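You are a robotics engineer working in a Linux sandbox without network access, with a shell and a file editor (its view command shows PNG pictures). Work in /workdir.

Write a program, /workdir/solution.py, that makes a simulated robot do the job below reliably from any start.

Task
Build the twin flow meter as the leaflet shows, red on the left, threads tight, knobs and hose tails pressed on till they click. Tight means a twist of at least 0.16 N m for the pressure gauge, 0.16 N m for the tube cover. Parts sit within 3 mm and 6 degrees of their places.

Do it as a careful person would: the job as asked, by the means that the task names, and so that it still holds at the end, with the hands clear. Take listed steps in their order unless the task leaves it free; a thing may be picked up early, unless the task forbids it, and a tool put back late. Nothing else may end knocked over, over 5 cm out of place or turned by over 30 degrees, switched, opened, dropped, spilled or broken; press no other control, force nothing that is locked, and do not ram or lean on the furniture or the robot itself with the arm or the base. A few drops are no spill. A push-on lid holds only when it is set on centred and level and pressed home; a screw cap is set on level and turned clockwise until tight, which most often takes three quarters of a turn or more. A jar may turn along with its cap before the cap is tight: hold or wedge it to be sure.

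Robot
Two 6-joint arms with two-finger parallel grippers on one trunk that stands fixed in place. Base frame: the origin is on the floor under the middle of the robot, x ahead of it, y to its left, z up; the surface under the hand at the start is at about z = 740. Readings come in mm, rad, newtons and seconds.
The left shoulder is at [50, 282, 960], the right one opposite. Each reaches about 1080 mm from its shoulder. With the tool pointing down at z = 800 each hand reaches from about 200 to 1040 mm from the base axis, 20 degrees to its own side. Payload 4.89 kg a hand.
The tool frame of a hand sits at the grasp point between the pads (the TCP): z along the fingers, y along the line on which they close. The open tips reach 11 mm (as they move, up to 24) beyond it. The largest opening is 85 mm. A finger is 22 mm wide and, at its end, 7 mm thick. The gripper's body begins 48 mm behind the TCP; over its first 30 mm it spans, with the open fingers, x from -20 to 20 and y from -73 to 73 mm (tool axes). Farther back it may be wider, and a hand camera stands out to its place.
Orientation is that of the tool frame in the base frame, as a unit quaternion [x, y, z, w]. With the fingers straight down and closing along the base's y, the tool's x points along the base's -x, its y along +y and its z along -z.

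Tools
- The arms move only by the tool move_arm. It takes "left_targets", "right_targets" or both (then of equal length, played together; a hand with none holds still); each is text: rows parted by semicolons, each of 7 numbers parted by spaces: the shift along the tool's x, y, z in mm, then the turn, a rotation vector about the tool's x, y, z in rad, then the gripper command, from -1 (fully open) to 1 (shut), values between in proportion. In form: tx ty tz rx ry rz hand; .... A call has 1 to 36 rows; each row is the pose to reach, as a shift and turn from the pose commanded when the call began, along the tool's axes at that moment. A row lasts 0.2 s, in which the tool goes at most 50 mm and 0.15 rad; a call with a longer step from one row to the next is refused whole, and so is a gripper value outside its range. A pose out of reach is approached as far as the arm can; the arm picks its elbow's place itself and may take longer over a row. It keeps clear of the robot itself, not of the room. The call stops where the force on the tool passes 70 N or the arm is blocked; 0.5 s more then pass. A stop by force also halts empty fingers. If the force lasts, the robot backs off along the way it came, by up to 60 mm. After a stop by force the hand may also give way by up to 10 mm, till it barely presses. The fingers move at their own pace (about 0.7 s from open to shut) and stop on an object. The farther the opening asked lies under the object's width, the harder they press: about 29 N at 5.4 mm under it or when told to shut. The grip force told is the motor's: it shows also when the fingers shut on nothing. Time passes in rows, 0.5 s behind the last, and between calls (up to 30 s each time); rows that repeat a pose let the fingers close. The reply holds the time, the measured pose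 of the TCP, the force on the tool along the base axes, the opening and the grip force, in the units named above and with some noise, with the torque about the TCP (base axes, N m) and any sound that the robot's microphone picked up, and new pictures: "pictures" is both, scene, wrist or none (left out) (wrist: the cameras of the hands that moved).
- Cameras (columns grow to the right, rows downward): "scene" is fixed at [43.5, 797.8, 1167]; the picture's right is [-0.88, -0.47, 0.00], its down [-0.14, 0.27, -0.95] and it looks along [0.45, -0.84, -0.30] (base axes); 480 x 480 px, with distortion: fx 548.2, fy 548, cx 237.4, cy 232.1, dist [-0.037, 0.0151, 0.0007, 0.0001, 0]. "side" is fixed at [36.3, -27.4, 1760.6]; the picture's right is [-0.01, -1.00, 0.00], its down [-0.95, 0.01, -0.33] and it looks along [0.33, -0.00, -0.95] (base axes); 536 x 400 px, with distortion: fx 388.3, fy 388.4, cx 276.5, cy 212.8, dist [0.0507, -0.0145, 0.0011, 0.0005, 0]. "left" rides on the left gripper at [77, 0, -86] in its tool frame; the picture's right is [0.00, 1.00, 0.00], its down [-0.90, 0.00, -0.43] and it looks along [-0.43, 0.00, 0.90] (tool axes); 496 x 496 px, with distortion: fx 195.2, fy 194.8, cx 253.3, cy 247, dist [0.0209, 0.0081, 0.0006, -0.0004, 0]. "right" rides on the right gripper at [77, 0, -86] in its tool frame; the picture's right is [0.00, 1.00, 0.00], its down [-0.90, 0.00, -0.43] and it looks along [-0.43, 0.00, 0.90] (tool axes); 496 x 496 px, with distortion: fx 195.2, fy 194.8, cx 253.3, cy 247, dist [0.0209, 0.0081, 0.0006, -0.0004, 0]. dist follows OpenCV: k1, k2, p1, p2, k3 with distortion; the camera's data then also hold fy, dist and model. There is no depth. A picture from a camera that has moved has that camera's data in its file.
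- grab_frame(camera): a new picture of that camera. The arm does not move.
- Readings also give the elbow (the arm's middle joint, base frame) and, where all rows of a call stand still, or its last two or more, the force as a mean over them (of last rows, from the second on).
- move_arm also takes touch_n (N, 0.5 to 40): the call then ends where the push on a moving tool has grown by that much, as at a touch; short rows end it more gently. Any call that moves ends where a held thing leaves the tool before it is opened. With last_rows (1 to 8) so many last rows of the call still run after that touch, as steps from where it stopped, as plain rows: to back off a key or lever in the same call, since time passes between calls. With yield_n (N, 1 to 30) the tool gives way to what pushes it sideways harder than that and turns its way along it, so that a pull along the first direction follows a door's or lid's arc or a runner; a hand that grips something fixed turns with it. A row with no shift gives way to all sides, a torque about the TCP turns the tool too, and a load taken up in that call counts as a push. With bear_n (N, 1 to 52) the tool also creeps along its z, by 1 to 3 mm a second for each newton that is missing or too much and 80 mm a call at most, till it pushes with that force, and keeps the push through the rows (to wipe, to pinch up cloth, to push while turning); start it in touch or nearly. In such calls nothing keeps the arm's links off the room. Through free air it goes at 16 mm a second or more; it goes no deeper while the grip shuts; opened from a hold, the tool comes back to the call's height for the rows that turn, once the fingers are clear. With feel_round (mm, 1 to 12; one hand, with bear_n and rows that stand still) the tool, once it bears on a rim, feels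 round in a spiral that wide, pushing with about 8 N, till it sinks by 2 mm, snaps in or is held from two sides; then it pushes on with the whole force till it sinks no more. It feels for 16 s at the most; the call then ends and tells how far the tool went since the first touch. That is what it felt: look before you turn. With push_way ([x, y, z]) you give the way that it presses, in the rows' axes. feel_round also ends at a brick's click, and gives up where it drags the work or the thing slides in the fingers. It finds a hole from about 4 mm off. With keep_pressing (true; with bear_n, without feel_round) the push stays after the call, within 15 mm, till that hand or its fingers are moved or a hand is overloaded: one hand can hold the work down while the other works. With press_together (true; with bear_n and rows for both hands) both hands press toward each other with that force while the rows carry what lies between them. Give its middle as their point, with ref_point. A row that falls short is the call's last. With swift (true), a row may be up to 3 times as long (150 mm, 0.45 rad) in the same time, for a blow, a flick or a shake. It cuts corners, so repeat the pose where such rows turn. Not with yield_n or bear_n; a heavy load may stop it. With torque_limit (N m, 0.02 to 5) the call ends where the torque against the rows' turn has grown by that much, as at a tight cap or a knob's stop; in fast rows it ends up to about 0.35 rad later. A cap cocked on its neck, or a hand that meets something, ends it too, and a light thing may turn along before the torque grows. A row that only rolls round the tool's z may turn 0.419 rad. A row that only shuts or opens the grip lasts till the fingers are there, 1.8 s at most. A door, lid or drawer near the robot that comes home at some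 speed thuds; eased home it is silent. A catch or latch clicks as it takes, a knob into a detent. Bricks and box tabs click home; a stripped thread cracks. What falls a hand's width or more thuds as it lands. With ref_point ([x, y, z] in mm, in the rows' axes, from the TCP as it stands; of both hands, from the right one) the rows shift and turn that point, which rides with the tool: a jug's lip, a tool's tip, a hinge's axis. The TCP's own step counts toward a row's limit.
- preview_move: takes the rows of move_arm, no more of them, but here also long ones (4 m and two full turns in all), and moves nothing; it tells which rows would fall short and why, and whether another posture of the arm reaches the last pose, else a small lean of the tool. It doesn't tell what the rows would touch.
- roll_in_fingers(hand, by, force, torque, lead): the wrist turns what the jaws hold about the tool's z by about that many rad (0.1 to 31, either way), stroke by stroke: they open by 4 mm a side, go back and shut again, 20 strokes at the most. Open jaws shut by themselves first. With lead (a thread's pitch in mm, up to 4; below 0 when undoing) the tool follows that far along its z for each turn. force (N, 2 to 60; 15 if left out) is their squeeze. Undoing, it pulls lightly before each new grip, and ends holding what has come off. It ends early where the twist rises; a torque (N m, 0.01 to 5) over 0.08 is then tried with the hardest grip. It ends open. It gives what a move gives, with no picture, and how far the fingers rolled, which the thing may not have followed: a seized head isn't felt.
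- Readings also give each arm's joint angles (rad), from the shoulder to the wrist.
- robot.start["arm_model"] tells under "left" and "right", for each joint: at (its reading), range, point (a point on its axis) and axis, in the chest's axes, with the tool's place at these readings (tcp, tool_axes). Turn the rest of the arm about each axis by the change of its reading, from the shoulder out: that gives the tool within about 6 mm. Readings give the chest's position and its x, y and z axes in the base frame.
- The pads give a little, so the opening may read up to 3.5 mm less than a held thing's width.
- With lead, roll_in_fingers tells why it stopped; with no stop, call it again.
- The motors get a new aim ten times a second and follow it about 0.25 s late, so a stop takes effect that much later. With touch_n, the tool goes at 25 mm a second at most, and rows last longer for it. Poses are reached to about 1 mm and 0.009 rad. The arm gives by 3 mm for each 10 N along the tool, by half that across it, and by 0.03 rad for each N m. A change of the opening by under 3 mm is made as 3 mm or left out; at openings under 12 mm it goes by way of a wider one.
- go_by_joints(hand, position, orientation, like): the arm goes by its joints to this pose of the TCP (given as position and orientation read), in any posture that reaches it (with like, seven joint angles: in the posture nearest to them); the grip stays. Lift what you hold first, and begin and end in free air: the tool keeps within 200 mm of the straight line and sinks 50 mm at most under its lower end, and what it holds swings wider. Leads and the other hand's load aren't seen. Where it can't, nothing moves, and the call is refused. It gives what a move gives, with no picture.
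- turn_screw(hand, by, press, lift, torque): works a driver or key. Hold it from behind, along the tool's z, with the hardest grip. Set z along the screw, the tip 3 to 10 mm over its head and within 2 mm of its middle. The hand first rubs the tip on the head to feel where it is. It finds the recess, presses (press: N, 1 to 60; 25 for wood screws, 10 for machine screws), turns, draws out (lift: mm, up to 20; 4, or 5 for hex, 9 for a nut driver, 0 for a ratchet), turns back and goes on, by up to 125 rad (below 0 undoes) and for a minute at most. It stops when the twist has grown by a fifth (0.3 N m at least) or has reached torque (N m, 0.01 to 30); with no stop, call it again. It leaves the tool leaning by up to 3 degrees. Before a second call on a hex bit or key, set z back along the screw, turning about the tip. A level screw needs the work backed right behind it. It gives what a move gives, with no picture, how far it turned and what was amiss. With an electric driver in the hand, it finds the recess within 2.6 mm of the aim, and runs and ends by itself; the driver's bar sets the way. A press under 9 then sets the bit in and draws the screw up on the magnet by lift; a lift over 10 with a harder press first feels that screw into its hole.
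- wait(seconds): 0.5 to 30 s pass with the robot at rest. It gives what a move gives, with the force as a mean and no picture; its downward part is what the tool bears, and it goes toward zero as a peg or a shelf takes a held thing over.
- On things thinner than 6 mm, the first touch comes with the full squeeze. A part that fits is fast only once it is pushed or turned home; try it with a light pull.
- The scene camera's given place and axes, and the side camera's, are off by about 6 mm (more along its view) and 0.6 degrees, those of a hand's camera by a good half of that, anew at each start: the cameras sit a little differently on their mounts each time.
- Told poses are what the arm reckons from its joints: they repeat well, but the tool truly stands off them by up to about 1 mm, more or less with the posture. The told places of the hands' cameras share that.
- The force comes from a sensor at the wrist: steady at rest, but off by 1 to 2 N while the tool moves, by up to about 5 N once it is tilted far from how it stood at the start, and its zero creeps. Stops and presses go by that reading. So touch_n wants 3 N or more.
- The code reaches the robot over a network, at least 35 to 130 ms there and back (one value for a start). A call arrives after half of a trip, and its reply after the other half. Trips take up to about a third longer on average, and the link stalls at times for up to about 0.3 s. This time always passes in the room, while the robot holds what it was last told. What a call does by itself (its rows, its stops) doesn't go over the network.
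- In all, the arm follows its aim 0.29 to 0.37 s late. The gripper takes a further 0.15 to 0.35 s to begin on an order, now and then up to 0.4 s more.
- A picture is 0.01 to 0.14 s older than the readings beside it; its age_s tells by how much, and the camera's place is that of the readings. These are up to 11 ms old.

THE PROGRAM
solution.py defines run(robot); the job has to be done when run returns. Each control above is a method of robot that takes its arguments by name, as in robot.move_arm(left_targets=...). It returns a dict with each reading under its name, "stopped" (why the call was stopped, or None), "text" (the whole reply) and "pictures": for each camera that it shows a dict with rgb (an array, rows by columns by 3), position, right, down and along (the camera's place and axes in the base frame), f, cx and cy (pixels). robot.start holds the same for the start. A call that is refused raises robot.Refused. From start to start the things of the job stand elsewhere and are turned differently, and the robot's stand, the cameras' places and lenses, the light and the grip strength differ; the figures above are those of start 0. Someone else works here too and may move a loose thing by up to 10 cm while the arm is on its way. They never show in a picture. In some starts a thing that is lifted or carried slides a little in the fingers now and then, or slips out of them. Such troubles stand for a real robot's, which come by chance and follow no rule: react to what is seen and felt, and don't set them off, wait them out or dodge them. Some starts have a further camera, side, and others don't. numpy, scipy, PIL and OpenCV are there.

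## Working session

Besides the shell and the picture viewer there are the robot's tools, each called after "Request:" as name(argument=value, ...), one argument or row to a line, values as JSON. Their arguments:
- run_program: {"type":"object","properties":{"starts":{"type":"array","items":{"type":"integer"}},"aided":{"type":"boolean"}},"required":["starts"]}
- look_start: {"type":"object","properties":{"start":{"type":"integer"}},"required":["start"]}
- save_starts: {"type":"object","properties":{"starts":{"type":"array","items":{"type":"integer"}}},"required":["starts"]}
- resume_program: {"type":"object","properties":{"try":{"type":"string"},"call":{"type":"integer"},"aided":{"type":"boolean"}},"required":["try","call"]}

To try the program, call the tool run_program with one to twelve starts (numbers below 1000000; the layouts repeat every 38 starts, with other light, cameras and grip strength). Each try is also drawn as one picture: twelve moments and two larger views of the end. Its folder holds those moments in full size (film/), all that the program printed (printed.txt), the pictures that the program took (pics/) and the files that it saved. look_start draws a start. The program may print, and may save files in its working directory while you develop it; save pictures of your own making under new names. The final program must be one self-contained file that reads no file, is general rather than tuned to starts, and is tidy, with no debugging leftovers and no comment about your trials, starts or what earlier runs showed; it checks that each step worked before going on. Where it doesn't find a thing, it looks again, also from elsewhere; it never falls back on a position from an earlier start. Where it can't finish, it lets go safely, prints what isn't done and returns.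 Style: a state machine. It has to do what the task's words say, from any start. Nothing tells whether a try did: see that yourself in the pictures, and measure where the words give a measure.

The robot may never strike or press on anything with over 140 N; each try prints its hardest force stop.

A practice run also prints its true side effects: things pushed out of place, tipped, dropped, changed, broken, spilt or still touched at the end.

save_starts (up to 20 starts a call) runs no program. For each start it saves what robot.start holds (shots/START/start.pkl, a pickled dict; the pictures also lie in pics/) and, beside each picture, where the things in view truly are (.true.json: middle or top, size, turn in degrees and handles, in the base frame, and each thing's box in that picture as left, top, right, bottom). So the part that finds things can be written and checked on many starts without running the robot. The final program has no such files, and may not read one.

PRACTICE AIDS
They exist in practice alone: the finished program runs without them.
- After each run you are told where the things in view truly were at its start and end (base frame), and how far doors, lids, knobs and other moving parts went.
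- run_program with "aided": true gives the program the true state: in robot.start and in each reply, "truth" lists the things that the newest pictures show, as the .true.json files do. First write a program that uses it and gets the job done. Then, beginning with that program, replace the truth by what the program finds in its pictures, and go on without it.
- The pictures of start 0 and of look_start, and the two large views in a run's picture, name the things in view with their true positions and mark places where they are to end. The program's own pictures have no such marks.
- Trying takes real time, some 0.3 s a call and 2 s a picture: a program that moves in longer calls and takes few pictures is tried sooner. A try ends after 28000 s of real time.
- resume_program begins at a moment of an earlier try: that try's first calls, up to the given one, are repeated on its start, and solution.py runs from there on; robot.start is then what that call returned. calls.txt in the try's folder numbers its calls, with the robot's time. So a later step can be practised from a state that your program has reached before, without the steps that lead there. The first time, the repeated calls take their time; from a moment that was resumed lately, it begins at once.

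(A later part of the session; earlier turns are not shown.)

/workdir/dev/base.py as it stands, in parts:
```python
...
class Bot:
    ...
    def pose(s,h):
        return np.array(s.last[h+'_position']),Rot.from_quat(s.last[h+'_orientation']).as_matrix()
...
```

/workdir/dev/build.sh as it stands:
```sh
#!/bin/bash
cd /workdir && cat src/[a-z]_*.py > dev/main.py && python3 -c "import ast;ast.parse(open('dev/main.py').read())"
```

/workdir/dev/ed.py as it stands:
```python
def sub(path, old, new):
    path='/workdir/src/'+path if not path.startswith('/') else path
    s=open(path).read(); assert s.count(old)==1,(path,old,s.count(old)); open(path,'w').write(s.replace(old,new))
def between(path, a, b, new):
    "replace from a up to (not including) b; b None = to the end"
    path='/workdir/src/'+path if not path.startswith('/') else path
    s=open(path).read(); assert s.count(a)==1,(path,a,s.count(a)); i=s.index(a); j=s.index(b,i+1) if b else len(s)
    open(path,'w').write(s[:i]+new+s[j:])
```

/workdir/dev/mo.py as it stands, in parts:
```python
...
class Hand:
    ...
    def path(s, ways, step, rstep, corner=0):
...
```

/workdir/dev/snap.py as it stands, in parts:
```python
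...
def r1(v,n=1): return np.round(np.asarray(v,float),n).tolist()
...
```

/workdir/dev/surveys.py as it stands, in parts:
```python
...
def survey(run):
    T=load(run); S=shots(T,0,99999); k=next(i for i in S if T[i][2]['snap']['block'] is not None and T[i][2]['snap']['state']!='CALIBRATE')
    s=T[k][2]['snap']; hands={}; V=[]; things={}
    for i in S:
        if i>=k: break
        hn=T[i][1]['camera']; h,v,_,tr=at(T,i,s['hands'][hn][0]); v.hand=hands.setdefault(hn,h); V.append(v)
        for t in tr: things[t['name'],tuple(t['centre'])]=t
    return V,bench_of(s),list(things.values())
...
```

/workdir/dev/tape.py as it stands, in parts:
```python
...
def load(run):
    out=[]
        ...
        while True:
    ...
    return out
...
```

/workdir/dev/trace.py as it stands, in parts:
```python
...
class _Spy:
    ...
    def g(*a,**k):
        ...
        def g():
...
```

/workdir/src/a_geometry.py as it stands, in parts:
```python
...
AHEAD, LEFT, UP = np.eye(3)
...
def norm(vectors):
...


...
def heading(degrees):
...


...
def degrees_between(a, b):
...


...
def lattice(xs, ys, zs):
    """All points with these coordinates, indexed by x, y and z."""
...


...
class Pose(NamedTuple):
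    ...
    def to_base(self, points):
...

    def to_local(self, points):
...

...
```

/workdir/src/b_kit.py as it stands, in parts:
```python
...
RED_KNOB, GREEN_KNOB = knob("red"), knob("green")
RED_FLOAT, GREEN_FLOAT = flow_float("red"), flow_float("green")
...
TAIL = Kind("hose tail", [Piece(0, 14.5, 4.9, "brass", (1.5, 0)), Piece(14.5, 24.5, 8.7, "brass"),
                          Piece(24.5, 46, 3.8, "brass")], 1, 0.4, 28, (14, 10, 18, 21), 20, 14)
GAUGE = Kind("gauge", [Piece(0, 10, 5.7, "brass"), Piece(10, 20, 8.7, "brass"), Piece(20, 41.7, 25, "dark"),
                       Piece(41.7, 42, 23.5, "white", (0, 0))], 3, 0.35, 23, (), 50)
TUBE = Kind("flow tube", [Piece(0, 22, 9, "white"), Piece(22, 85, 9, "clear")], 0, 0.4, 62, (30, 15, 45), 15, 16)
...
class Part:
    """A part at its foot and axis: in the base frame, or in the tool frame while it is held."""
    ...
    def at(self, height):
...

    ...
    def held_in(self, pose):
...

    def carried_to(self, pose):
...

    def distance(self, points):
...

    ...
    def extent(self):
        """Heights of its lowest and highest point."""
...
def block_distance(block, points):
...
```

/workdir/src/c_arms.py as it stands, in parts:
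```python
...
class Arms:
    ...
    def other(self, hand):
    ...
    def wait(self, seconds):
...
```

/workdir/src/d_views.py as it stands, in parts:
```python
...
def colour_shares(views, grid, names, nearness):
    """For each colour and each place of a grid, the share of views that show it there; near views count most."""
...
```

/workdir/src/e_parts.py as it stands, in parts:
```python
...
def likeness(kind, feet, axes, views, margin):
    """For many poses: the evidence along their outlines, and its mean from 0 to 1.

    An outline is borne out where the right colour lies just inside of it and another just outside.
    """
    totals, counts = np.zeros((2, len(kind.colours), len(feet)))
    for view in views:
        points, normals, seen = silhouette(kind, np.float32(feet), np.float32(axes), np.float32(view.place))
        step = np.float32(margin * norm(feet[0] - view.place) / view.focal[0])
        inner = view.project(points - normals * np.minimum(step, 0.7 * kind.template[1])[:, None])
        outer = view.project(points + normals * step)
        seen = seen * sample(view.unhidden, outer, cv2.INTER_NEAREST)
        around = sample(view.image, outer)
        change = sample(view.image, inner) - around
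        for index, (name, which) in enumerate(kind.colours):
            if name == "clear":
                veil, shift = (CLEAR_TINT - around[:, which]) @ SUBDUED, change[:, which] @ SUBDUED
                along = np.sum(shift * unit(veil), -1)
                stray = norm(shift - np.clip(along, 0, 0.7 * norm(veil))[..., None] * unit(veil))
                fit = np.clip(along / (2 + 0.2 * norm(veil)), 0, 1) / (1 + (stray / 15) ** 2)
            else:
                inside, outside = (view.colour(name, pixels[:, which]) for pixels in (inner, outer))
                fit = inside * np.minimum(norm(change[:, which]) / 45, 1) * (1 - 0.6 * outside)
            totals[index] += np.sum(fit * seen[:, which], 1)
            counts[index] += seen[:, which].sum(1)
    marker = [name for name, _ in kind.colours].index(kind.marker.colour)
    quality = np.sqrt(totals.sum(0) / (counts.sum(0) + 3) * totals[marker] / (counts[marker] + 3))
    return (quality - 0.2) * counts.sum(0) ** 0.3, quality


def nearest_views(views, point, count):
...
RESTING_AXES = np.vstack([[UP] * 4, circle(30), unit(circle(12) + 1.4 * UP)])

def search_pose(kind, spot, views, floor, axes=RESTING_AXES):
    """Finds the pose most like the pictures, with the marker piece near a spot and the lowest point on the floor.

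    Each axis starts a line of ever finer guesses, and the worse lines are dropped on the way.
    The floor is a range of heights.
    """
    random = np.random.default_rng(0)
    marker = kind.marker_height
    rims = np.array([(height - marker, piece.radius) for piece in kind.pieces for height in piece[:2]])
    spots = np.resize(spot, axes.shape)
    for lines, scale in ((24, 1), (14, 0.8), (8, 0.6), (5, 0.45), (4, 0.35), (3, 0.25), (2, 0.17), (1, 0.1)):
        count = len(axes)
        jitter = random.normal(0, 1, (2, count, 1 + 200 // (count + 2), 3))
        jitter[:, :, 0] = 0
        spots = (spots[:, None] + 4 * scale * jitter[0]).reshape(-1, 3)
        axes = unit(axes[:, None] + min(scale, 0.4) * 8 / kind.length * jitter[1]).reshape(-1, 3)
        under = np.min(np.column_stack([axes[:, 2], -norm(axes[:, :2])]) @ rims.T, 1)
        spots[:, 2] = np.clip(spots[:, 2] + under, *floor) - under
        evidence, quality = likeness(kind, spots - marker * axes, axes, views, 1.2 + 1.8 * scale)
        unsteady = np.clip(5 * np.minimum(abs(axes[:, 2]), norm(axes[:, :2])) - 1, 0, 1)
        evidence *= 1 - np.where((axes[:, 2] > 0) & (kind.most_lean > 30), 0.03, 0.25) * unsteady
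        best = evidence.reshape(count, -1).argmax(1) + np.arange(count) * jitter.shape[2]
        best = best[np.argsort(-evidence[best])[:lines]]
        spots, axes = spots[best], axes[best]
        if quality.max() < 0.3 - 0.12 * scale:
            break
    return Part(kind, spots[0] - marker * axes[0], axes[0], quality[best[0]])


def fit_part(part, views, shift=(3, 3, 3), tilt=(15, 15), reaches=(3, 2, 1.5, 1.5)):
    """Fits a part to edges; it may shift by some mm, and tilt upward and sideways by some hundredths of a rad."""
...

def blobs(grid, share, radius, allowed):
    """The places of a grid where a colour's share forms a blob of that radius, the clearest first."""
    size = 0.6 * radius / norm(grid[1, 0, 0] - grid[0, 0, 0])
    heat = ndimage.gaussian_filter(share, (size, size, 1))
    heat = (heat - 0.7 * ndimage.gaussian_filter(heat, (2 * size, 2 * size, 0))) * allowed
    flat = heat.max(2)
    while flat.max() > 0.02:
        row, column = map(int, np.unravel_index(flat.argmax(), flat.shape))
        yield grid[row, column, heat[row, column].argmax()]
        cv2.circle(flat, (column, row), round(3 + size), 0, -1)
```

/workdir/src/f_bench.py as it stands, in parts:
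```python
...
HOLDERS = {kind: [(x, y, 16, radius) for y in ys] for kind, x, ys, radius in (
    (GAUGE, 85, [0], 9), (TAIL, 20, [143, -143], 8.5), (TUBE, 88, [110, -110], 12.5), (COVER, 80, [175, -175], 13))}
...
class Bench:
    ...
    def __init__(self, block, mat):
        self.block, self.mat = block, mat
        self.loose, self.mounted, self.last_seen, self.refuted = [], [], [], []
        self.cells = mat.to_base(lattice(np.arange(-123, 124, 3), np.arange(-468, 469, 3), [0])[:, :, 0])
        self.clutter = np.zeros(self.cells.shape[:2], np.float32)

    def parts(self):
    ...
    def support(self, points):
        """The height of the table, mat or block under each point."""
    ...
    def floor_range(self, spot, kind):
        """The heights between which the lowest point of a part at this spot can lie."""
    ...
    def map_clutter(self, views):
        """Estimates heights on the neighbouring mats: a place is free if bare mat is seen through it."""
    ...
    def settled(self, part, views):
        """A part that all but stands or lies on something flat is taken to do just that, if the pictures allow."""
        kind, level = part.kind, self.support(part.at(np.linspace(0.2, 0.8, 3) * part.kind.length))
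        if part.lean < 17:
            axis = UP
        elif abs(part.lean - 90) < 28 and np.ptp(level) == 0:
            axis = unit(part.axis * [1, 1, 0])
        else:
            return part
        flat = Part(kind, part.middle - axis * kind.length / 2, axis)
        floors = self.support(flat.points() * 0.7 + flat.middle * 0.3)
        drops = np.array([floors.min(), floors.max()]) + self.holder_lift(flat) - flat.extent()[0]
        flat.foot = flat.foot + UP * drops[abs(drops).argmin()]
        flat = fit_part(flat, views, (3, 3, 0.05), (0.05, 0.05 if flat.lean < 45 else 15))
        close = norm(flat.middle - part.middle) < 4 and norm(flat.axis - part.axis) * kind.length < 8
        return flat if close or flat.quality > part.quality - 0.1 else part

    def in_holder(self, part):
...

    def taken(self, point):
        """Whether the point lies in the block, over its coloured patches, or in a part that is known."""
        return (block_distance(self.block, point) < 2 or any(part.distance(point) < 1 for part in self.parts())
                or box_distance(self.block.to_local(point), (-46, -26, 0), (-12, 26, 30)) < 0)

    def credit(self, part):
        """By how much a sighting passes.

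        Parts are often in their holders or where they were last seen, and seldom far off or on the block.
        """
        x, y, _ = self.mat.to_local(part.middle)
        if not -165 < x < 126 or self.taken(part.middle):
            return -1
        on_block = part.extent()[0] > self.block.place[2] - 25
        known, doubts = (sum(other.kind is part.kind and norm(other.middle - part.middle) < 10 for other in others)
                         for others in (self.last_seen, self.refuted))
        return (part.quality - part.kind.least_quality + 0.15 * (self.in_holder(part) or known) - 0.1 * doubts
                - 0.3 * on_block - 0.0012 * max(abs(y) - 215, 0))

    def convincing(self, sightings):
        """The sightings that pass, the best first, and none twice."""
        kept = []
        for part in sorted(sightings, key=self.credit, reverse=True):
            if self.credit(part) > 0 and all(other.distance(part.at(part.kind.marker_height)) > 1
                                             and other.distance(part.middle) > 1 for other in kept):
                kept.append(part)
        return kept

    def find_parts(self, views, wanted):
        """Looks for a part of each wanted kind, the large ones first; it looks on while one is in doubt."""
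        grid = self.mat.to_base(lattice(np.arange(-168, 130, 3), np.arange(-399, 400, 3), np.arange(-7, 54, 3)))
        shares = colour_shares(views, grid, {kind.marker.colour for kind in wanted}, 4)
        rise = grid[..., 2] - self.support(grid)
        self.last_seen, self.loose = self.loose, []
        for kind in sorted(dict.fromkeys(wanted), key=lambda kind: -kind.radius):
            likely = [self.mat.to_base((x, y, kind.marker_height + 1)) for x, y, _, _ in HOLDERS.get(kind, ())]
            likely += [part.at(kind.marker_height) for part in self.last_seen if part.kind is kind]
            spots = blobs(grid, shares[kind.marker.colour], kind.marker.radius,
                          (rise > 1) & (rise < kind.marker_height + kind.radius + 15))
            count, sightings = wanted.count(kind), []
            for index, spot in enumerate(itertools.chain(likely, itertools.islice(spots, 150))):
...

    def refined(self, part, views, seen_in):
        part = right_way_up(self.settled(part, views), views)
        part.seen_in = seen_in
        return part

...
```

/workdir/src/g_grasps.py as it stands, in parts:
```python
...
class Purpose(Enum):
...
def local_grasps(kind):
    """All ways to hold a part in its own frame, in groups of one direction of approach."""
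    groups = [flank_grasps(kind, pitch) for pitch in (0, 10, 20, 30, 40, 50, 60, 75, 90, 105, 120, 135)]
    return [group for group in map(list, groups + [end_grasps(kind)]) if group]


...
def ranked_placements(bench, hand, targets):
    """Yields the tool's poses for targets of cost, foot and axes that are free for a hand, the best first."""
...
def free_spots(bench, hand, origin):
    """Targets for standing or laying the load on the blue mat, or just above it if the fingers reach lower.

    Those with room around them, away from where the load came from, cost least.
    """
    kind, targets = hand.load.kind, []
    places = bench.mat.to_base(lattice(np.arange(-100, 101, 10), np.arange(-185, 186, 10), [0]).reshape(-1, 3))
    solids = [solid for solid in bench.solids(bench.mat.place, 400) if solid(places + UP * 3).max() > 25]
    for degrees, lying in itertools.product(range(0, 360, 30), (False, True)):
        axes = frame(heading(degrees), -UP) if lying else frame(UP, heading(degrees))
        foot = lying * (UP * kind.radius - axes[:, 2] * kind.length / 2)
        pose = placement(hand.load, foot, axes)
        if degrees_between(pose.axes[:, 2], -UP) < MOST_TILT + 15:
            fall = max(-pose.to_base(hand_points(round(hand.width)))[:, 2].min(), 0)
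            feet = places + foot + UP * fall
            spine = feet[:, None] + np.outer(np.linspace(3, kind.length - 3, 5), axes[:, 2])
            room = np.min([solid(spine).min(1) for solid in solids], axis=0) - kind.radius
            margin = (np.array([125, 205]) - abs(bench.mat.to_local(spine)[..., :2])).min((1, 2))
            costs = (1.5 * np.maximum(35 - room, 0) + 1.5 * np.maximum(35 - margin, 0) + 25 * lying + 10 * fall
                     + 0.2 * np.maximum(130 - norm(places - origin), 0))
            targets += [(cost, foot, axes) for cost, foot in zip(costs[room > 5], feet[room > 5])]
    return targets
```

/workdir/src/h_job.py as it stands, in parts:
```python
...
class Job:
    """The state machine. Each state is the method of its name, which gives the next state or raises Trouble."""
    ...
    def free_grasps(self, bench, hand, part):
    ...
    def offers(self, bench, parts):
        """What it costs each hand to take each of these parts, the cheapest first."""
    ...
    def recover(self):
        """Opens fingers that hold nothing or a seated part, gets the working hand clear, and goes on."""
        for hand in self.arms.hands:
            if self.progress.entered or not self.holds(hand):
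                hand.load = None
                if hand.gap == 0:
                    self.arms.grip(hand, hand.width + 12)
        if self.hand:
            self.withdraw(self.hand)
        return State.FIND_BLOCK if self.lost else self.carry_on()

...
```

```bash
cd /workdir && cat > /tmp/g.py <<'EOF'
import json,glob,numpy as np
D=[]
for f in glob.glob('/workdir/runs/020_start*/drops.txt'):
    for l in open(f):
        if l[0]=='#': print(l.strip()[:80],end=' | ')
        else: D.append(json.loads(l))
print()
for d in D: d['lost']=not d['end'] or d['end'][2]<-30; d['dist']=999 if d['lost'] else np.hypot(d['end'][0]-d['at'][0],d['end'][1]-d['at'][1])
def show(name,S):
    if S: print(name,'n',len(S),'lost',sum(d['lost'] for d in S),'dist',sorted(int(d['dist']) for d in S))
for lo,hi in((0,35),(35,70),(70,100),(100,140),(140,300)):
    for blk in (0,1): show('z %d-%d %s'%(lo,hi,'block' if blk else 'mat'),[d for d in D if lo<=d['z']<hi and (d['under']>20)==blk])
for s in (0,100,225): show('speed %d'%s,[d for d in D if d['speed']==s])
for k in ('tail','knob','filter','float'): show(k,[d for d in D if k in d['kind']])
for d in D:
    if d['lost']: print({k:d[k] for k in ('kind','z','under','speed','way','at','held')})
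EOF
python3 /tmp/g.py
```

```text
# the fingers met something on the way in | # the fingers met something on the way in | # the fingers met something on the way in | # the fingers met something on the way in | # the fingers did not shut on the red knob | # the fingers did not shut on the green knob | # the fingers did not shut on the red knob | # the fingers did not shut on the red knob | # the fingers met something on the way in | # the fingers met something on the way in | # the fingers did not shut on the red float | 
z 0-35 mat n 2 lost 0 dist [2, 21]
z 35-70 mat n 14 lost 1 dist [1, 5, 5, 14, 15, 24, 38, 41, 43, 48, 48, 51, 51, 999]
z 35-70 block n 6 lost 1 dist [1, 1, 10, 71, 141, 999]
z 70-100 mat n 14 lost 2 dist [14, 18, 18, 19, 35, 41, 65, 86, 113, 124, 143, 320, 999, 999]
z 70-100 block n 17 lost 4 dist [1, 10, 13, 15, 17, 22, 35, 37, 38, 59, 93, 109, 134, 999, 999, 999, 999]
z 100-140 mat n 12 lost 1 dist [2, 11, 14, 14, 45, 61, 64, 84, 118, 118, 150, 999]
z 100-140 block n 8 lost 1 dist [2, 11, 42, 47, 85, 86, 105, 999]
z 140-300 mat n 8 lost 1 dist [13, 15, 44, 55, 95, 96, 142, 999]
z 140-300 block n 9 lost 2 dist [5, 41, 72, 78, 80, 89, 104, 999, 999]
speed 0 n 43 lost 7 dist [1, 1, 1, 2, 2, 2, 5, 5, 5, 10, 11, 13, 14, 15, 17, 18, 22, 37, 38, 38, 41, 41, 47, 48, 51, 61, 65, 71, 72, 85, 86, 118, 124, 141, 143, 320, 999, 999, 999, 999, 999, 999, 999]
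speed 100 n 23 lost 3 dist [10, 11, 14, 15, 18, 21, 41, 42, 43, 48, 80, 84, 86, 89, 96, 105, 109, 118, 134, 142, 999, 999, 999]
speed 225 n 24 lost 3 dist [1, 13, 14, 14, 15, 19, 24, 35, 35, 44, 45, 51, 55, 59, 64, 78, 93, 95, 104, 113, 150, 999, 999, 999]
tail n 34 lost 5 dist [2, 5, 14, 19, 22, 41, 41, 42, 43, 45, 48, 51, 64, 71, 84, 85, 86, 89, 95, 96, 104, 105, 109, 113, 134, 141, 142, 150, 320, 999, 999, 999, 999, 999]
knob n 28 lost 3 dist [1, 1, 2, 5, 11, 13, 13, 14, 14, 15, 17, 18, 21, 35, 37, 38, 38, 44, 47, 51, 59, 80, 86, 118, 143, 999, 999, 999]
filter n 7 lost 0 dist [2, 14, 15, 24, 41, 48, 124]
float n 21 lost 5 dist [1, 1, 5, 10, 10, 11, 15, 18, 35, 55, 61, 65, 72, 78, 93, 118, 999, 999, 999, 999, 999]
{'kind': 'red float', 'z': 70, 'under': 36, 'speed': 100, 'way': [0.94, -0.33], 'at': [-87.0, -25.0], 'held': 90}
{'kind': 'red knob', 'z': 75, 'under': 36, 'speed': 225, 'way': [0.02, 1.0], 'at': [-85.0, 32.0], 'held': 0}
{'kind': 'red float', 'z': 75, 'under': 36, 'speed': 0, 'way': [-0.09, 1.0], 'at': [-65.0, -4.0], 'held': 90}
{'kind': 'red knob', 'z': 65, 'under': 36, 'speed': 0, 'way': [-0.81, -0.59], 'at': [-85.0, 25.0], 'held': 90}
{'kind': 'hose tail', 'z': 105, 'under': 36, 'speed': 0, 'way': [-0.97, 0.25], 'at': [-86.0, 58.0], 'held': 90}
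{'kind': 'hose tail', 'z': 75, 'under': 0, 'speed': 100, 'way': [0.9, 0.44], 'at': [-94.0, 27.0], 'held': 0}
{'kind': 'hose tail', 'z': 80, 'under': 36, 'speed': 225, 'way': [-0.99, -0.12], 'at': [-18.0, 29.0], 'held': 90}
{'kind': 'hose tail', 'z': 165, 'under': 36, 'speed': 0, 'way': [-0.49, 0.87], 'at': [-86.0, 91.0], 'held': 90}
{'kind': 'hose tail', 'z': 115, 'under': 0, 'speed': 0, 'way': [-0.18, -0.98], 'at': [35.0, -163.0], 'held': 90}
{'kind': 'green float', 'z': 185, 'under': 36, 'speed': 225, 'way': [-0.95, 0.31], 'at': [-5.0, 0.0], 'held': 0}
{'kind': 'red float', 'z': 70, 'under': 0, 'speed': 100, 'way': [-0.83, 0.55], 'at': [-63.0, -151.0], 'held': 100}
{'kind': 'green float', 'z': 170, 'under': 0, 'speed': 0, 'way': [-0.99, -0.1], 'at': [-91.0, 31.0], 'held': 90}
{'kind': 'green knob', 'z': 65, 'under': 0, 'speed': 0, 'way': [-0.93, -0.36], 'at': [-98.0, -40.0], 'held': 90}
```

```bash
cd /workdir && cat >> /tmp/g.py <<'EOF'
print('-----')
for lo,hi in((-120,-80),(-80,-55),(-55,-20),(-20,60)):
    for zl,zh in ((0,62),(62,110),(110,300)): show('x %d..%d z %d-%d'%(lo,hi,zl,zh),[d for d in D if lo<=d['at'][0]<hi and zl<=d['z']<zh])
print([(d['kind'],d['end'],d['tilt']) for d in D if not d['lost'] and (d['end'][2]>30 or d['end'][0]>120 or 100<d['tilt'] or 15<d['tilt']<75)])
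EOF
python3 /tmp/g.py | sed -n '/-----/,$p'
```

```text
-----
x -120..-80 z 0-62 n 1 lost 0 dist [51]
x -120..-80 z 62-110 n 11 lost 6 dist [18, 18, 48, 124, 320, 999, 999, 999, 999, 999, 999]
x -120..-80 z 110-300 n 3 lost 2 dist [78, 999, 999]
x -80..-55 z 0-62 n 2 lost 0 dist [2, 5]
x -80..-55 z 62-110 n 7 lost 2 dist [14, 15, 22, 35, 43, 999, 999]
x -80..-55 z 110-300 n 3 lost 0 dist [2, 5, 47]
x -55..-20 z 0-62 n 1 lost 0 dist [21]
x -55..-20 z 62-110 n 10 lost 0 dist [1, 1, 10, 10, 11, 13, 37, 38, 93, 141]
x -55..-20 z 110-300 n 5 lost 0 dist [41, 42, 55, 64, 72]
x -20..60 z 0-62 n 7 lost 0 dist [1, 5, 15, 38, 41, 48, 51]
x -20..60 z 62-110 n 21 lost 1 dist [1, 14, 14, 17, 19, 24, 35, 41, 45, 59, 65, 71, 85, 86, 109, 113, 118, 118, 134, 143, 999]
x -20..60 z 110-300 n 19 lost 2 dist [2, 11, 13, 14, 15, 44, 61, 80, 84, 86, 89, 95, 96, 104, 105, 142, 150, 999, 999]
[('red knob', [-48.0, -67.0, 46.0], 0), ('green float', [-68.0, 16.0, 46.0], 0), ('hose tail', [29.0, -164.0, 15.0], 118), ('green knob', [-41.0, -28.0, 45.0], 0), ('green float', [-52.0, -46.0, 45.0], 0), ('red knob', [-35.0, 26.0, 49.0], 86), ('green knob', [-0.0, 187.0, 9.0], 180), ('red knob', [-13.0, -31.0, 49.0], 86), ('red knob', [-5.0, 24.0, 51.0], 49), ('green knob', [25.0, 121.0, 9.0], 180), ('green float', [134.0, -64.0, 1.0], 30), ('red float', [-1.0, -89.0, 45.0], 0), ('hose tail', [-62.0, -16.0, 44.0], 90), ('green knob', [-49.0, -55.0, 49.0], 90), ('green knob', [-60.0, -21.0, 49.0], 86), ('hose tail', [131.0, -140.0, 5.0], 100), ('hose tail', [-56.0, -19.0, 44.0], 90), ('red knob', [53.0, -47.0, 9.0], 180), ('red float', [-40.0, -57.0, 41.0], 90), ('green float', [-37.0, 61.0, 45.0], 0), ('hose tail', [130.0, 77.0, 7.0], 89), ('red knob', [-69.0, -62.0, 50.0], 17), ('green knob', [-91.0, 217.0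, 6.0], 128), ('green float', [-47.0, 67.0, 41.0], 90), ('green knob', [-15.0, 36.0, 49.0], 86), ('hose tail', [131.0, 78.0, 6.0], 90), ('red knob', [22.0, 108.0, 9.0], 180), ('filter', [-119.0, 138.0, 9.0], 180)]
```

```bash
cd /workdir && export OMP_NUM_THREADS=1 OPENBLAS_NUM_THREADS=1 && rm -rf /tmp/src_before9 && cp -r src /tmp/src_before9 && python3 - <<'EOF'
import sys; sys.path.insert(0,'dev')
from ed import *
# gauge in any pose
sub('e_parts.py','''    marker = [name for name, _ in kind.colours].index(kind.marker.colour)
    quality = np.sqrt(totals.sum(0) / (counts.sum(0) + 3) * totals[marker] / (counts[marker] + 3))
''','''    shares = {name: share for (name, _), share in zip(kind.colours, totals / (counts + 3))}
    telling = np.where(axes[:, 2] > 0.3, shares[kind.marker.colour], shares[kind.widest.colour])
    quality = np.sqrt(totals.sum(0) / (counts.sum(0) + 3) * telling)
''')
sub('e_parts.py','def search_pose(kind, spot, views, floor, axes=RESTING_AXES):','def search_pose(kind, spot, views, floor):')
sub('e_parts.py','''    marker = kind.marker_height
    rims''','''    marker = kind.marker_height
    axes = np.vstack([RESTING_AXES] + [-UP] * 4 * (kind is GAUGE))
    rims''')
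sub('b_kit.py','3, 0.35, 23, (), 50)','3, 0.35, 23, (5, 4), 50)')
sub('f_bench.py','''        if part.lean < 17:
            axis = UP
''','''        if standing := abs(part.lean - 90) > 73:
            axis = UP * np.sign(part.axis[2])
''')
sub('f_bench.py','(0.05, 0.05 if flat.lean < 45 else 15))','(0.05, 0.05 if standing else 15))')
sub('g_grasps.py','105, 120, 135)]','105, 120, 135, 150)]')
# novelty
sub('f_bench.py','''        self.loose, self.mounted, self.last_seen, self.refuted = [], [], [], []
''','''        self.loose, self.mounted, self.last_seen, self.refuted, self.first_views = [], [], [], [], []
''')
between('f_bench.py','    def taken(self','    def refined(self','''    def taken(self, point):
        """Whether the point lies in the block or in a part that is known."""
        return block_distance(self.block, point) < 2 or any(part.distance(point) < 1 for part in self.parts())

    def is_new(self, part):
        """Whether the first survey showed nothing like it there, so that it is no fitting or print."""
        near = nearest_views(self.first_views, part.middle, 6)
        return len(near) > 1 and fit_part(part, near).quality < 0.6 * part.quality

    def credit(self, part):
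        """By how much a sighting passes.

        Parts are often in their holders or where they were last seen, and seldom far off. Only one that
        has fallen comes to lie on the block or against the leaflet.
        """
        x, y, _ = self.mat.to_local(part.middle)
        if not -165 < x < 142 or self.taken(part.middle):
            return -1
        known, doubts = (sum(other.kind is part.kind and norm(other.middle - part.middle) < 10 for other in others)
                         for others in (self.last_seen, self.refuted))
        oddness = (x > 126 or part.extent()[0] > self.block.place[2] - 8) + 0.0012 * max(abs(y) - 215, 0)
        if oddness and self.is_new(part):
            oddness = 0.05
        return part.quality - part.kind.least_quality + 0.15 * (self.in_holder(part) or known) - 0.1 * doubts - oddness

    def sightings(self, kind, spots, views, count):
        """The best parts of a kind at these spots, none twice; it looks on while one is in doubt."""
        credits, kept = {}, []
        for index, spot in enumerate(spots):
            if index > 14 and sum(credits[part] > 0.17 for part in kept) >= count:
                break
            near = nearest_views(views, spot, 6)
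            if len(near) < 2 or self.taken(spot):
                continue
            part = search_pose(kind, spot, near, self.floor_range(spot, kind))
            if part.quality > 0.8 * kind.least_quality:
                part = fit_part(part, near)
                credits[part] = self.credit(part)
                kept = distinct(sorted((part for part in kept + [part] if credits[part] > 0), key=credits.get, reverse=True))
        return kept[:count]

    def find_parts(self, views, wanted):
        """Looks for a part of each wanted kind, the large ones first."""
        grid = self.mat.to_base(lattice(np.arange(-168, 142, 3), np.arange(-399, 400, 3), np.arange(-7, 60, 3)))
        shares = colour_shares(views, grid, {piece.colour for kind in wanted for piece in (kind.marker, kind.widest)}, 4)
        rise = grid[..., 2] - self.support(grid)
        self.last_seen, self.loose = self.loose, []
        for kind in sorted(dict.fromkeys(wanted), key=lambda kind: -kind.radius):
            likely = [self.mat.to_base((x, y, kind.marker_height + 1)) for x, y, _, _ in HOLDERS.get(kind, ())]
            likely += [part.at(kind.marker_height) for part in self.last_seen if part.kind is kind]
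            allowed = (rise > 1) & (rise < kind.marker_height + kind.radius + 15)
            spots = [itertools.islice(blobs(grid, shares[piece.colour], piece.radius, allowed), 150)
                     for piece in dict.fromkeys((kind.marker, kind.widest))]
            self.loose += [self.refined(part, nearest_views(views, part.middle, 6), views)
                           for part in self.sightings(kind, itertools.chain(likely, *spots), views, wanted.count(kind))]
        self.first_views = self.first_views or views

''')
sub('e_parts.py','def blobs(grid','''def distinct(parts):
    """The parts without those that lie in an earlier one."""
    kept = []
    for part in parts:
        if all(other.distance(part.at(part.kind.marker_height)) > 1 and other.distance(part.middle) > 1 for other in kept):
            kept.append(part)
    return kept


def blobs(grid''')
sub('h_job.py','''        """Opens fingers that hold nothing or a seated part, gets the working hand clear, and goes on."""
''','''        """Opens fingers that hold nothing or a seated part, gets the working hand clear, and goes on."""
        self.arms.wait(1)
''')
sub('g_grasps.py','''    Those with room around them, away from where the load came from, cost least.
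''','''    Those cost least that have room around them, a short way from where the load came from and toward the back.
''')
sub('g_grasps.py','''                     + 0.2 * np.maximum(130 - norm(places - origin), 0))
''','''                     + np.interp(norm(places - origin), (0, 110, 400), (22, 0, 25))
                     + 0.2 * np.maximum(-20 - bench.mat.to_local(places)[:, 0], 0))
''')
EOF
bash dev/build.sh; grep -n "search_pose(" src/*.py dev/t_find2.py; cat dev/t_find2.py
```

```text
src/e_parts.py:80:def search_pose(kind, spot, views, floor):
src/f_bench.py:194:            part = search_pose(kind, spot, near, self.floor_range(spot, kind))
src/f_bench.py:237:        rival = search_pose(kind, part.at(kind.marker_height), views, self.floor_range(part.middle, kind))
"""finder on the first survey of taped runs"""
import sys,time,glob; sys.path.insert(0,'/workdir/dev')
from surveys import *
ALL=[s.kind for s in STEPS]
def run(r):
    try: V,B,things=survey(r)
    except Exception as e: return r,None,[repr(e)],[]
    t0=time.process_time(); cands=[]; un=B.credit
    def spy(p):
        u=un(p); p.score=u+p.kind.least_quality
        if all(p is not c for c in cands): cands.append(p)
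        return u
    B.mounted=[]; B.loose=[]; B.credit=spy; B.find_parts(V,ALL); del B.credit; t1=time.process_time(); out=[]; rows=[]
    for name,kind in TN.items():
        T=[t for t in things if t['name']==name]; good=[]
        for t in T:
            c=np.array(t['centre']); near=[p for p in B.loose if p.kind is kind and norm(p.middle-c)<14]
            if near: p=near[0]; e=norm(p.middle-c); dl=abs(p.lean-t['tilt']); dl=min(dl,abs(180-p.lean-t['tilt'])) if kind.symmetric else dl; good.append((p.quality,e,dl))
            else: good.append((0,99,99)); out.append(name+' MISS')
            if near and (e>4.5 or dl>12): out.append('%s q%.2f e%.1f l%.0f'%(name,p.quality,e,dl))
        if not good: continue
        bad=sorted([p for p in cands if p.kind is kind and all(norm(p.middle-t['centre'])>=14 for t in T)],key=lambda p:-p.score); bq=max(bad[0].score,0) if bad else 0
        if bad and bq>min(g[0] for g in good)-0.1: out.append('%s %.2f x%.2f%s l%.0f'%(name,min(g[0] for g in good),bq,B.mat.to_local(bad[0].middle).round().astype(int).tolist(),bad[0].lean))
        rows+=[(kind.name,*g,bq) for g in good]
    return r,round(t1-t0),out,rows
if __name__=='__main__':
    from multiprocessing import Pool
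    cv2.setNumThreads(1)
    runs=sys.argv[1:] or [p.split('/')[-1] for p in sorted(glob.glob('/workdir/runs/01[346]_start*'))]
    R=Pool(2).map(run,runs,1)
    for r in R: print(*r[:2],' | '.join(r[2]))
    rows=sum((r[3] for r in R),[])
    for k in TN.values():
        a=np.array([r[1:] for r in rows if r[0]==k.name]); print('%-12s q min %.2f med %.2f e med %.1f lean med %.1f false max %.2f med %.2f'%(k.name,a[:,0].min(),np.median(a[:,0]),np.median(a[:,1]),np.median(a[:,2]),a[:,3].max(),np.median(a[:,3])))
```

```bash
cd /workdir && export OMP_NUM_THREADS=1 OPENBLAS_NUM_THREADS=1 && sed -i 's/self.block.place\[2\] - 8)/self.block.place[2] - 25)/' src/f_bench.py && bash dev/build.sh && cat > dev/t_poses.py <<'EOF'
"""planner chains for odd poses"""
import sys,time; sys.path.insert(0,'/workdir/dev')
from surveys import *
class R: pass
run='019_start253'; V,b,things=survey(run); b.map_clutter(V); T=load(run); r=R(); r.start=T[0][2]; job=Job(r); job.bench=b; job.middle=b.mat.to_base((-40,0,36))
b.loose=[p for p in b.loose if p.kind in (TUBE,)]
def rest(kind,xy,axis,floor=0):
    p=Part(kind,b.mat.to_base((*xy,0))-axis*kind.length/2,axis); p.foot=p.foot+UP*(b.mat.place[2]+floor-p.extent()[0]); return p
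for name,p in (('gauge down',rest(GAUGE,(70,30),-UP)),('gauge down front',rest(GAUGE,(-40,160),-UP)),('gauge rim',rest(GAUGE,(70,30),heading(40))),('gauge rim',rest(GAUGE,(-40,-160),heading(200))),
               ('knob down',rest(RED_KNOB,(53,-47),-UP)),('knob down',rest(RED_KNOB,(0,187),-UP)),('tail behind',rest(TAIL,(131,77),LEFT,-3)),('tail behind',rest(TAIL,(131,-140),-LEFT,-3)),
               ('tail on block',rest(TAIL,(-60,-17),LEFT,36)),('tail on block',rest(TAIL,(-47,25),heading(70),36)),('knob on block',rest(RED_KNOB,(-49,-55),heading(30),36)),('float on block',rest(RED_FLOAT,(-40,-57),heading(100),36)),('tube lying',rest(TUBE,(55,0),heading(100))),('tube lying',rest(TUBE,(-40,160),heading(10)))):
    out=[]; t=time.time()
    for k in range(4):
        b.loose.append(p); offers=job.offers(b,[p])
        if not offers: out.append('NONE'); b.loose.remove(p); break
        h=offers[0].hand; g=next(job.free_grasps(b,h,p)); b.loose.remove(p)
        out.append('%s c%.0f t%.0f w%.0f'%(g.purpose.name,g.cost,degrees_between(g.pose.axes[:,2],-UP),g.width))
        if g.purpose is not Purpose.MOVE: break
        h.load=g.part.held_in(g.pose); h.width=g.width; pose=next(ranked_placements(b,h,free_spots(b,h,p.middle)),None)
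        if not pose: out.append('no spot'); h.load=None; break
        p=h.load.carried_to(pose); h.load=None; out.append('-> lean %.0f at %s tool t%.0f fall %.1f'%(p.lean,r1(b.mat.to_local(p.middle)[:2],0),degrees_between(pose.axes[:,2],-UP),p.extent()[0]-b.mat.place[2]))
    print(name,'|',' '.join(out),'(%.0f s)'%(time.time()-t),flush=True)
EOF
python3 dev/t_poses.py
```

```text
gauge down | MOVE c60 t30 w50 -> lean 90 at [-60.0, -165.0] tool t60 fall 11.3 PASS_ON c27 t0 w17 (1 s)
gauge down front | MOVE c59 t30 w50 -> lean 90 at [-60.0, -165.0] tool t60 fall 11.3 PASS_ON c27 t0 w17 (1 s)
gauge rim | PASS_ON c38 t0 w17 (1 s)
gauge rim | PASS_ON c33 t0 w17 (0 s)
knob down | MOVE c65 t30 w27 -> lean 90 at [-40.0, 165.0] tool t60 fall 15.7 PASS_ON c18 t0 w27 (2 s)
knob down | MOVE c65 t30 w27 -> lean 90 at [-80.0, 165.0] tool t60 fall 15.7 PASS_ON c19 t0 w27 (1 s)
tail behind | MOVE c81 t0 w46 -> lean 90 at [70.0, -55.0] tool t0 fall 0.0 PASS_ON c34 t0 w17 (1 s)
tail behind | MOVE c81 t0 w46 -> lean 90 at [70.0, -55.0] tool t0 fall 0.0 PASS_ON c34 t0 w17 (1 s)
tail on block | PASS_ON c36 t0 w17 (0 s)
tail on block | MOVE c100 t15 w8 -> lean 90 at [-50.0, 165.0] tool t15 fall 0.0 PASS_ON c24 t0 w17 (4 s)
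knob on block | MOVE c83 t21 w27 -> lean 90 at [-40.0, -165.0] tool t15 fall 0.0 PASS_ON c21 t0 w27 (1 s)
float on block | PASS_ON c108 t0 w10 (0 s)
tube lying | PASS_ON c32 t0 w18 (0 s)
tube lying | PASS_ON c25 t0 w18 (0 s)
```

```bash
cd /workdir && export OMP_NUM_THREADS=1 OPENBLAS_NUM_THREADS=1 && time python3 dev/t_find2.py $(cd runs; ls -d 019_start* 017_start* 016_start*) 2>&1 | cut -c1-200
```

```text
016_start176 10 
016_start177 11 
016_start178 12 
016_start179 12 
016_start180 12 
016_start182 12 tube cover 0.37 x0.40[98, 221, 22] l84
016_start183 15 hose tail 0.63 x0.56[-75, 316, 29] l12
016_start185 12 
016_start186 13 
016_start188 12 
017_start196 15 
017_start198 13 
017_start199 11 hose tail 0.57 x0.49[-74, 316, 29] l13
017_start200 12 hose tail 0.61 x0.55[-75, 320, 22] l10
017_start201 12 tube cover 0.36 x0.29[-117, 33, 8] l91 | hose tail 0.64 x0.54[-75, 316, 31] l9
017_start204 12 
017_start207 11 hose tail 0.61 x0.54[-75, 321, 22] l7
017_start215 12 hose tail 0.60 x0.52[-74, 320, 23] l10
017_start219 12 tube cover 0.36 x0.26[-119, 27, 10] l89
017_start222 12 tube cover q0.65 e4.7 l1
019_start236 12 
019_start237 12 hose tail 0.57 x0.56[-74, 320, 21] l9
019_start242 13 
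019_start252 13 
019_start253 12 
019_start255 13 
019_start259 16 tube cover 0.42 x0.35[-118, 41, 8] l90
019_start263 13 tube cover q0.60 e5.1 l6 | hose tail 0.59 x0.52[-76, 321, 21] l8
019_start264 12 
019_start265 13 hose tail 0.62 x0.53[-74, 320, 22] l9
gauge        q min 0.63 med 0.73 e med 1.1 lean med 0.0 false max 0.33 med 0.29
tube cover   q min 0.35 med 0.61 e med 1.2 lean med 0.8 false max 0.40 med 0.25
red knob     q min 0.81 med 0.93 e med 1.3 lean med 0.0 false max 0.00 med 0.00
green knob   q min 0.80 med 0.91 e med 1.2 lean med 0.0 false max 0.53 med 0.00
flow tube    q min 0.65 med 0.71 e med 0.8 lean med 0.0 false max 0.50 med 0.40
hose tail    q min 0.57 med 0.70 e med 1.0 lean med 0.0 false max 0.56 med 0.52
filter       q min 0.50 med 0.71 e med 0.9 lean med 0.0 false max 0.30 med 0.00
red float    q min 0.29 med 0.73 e med 1.1 lean med 0.0 false max 0.00 med 0.00
green float  q min 0.60 med 0.82 e med 1.0 lean med 0.0 false max 0.47 med 0.00
real	3m22.538s
user	6m38.179s
sys	0m1.443s
```

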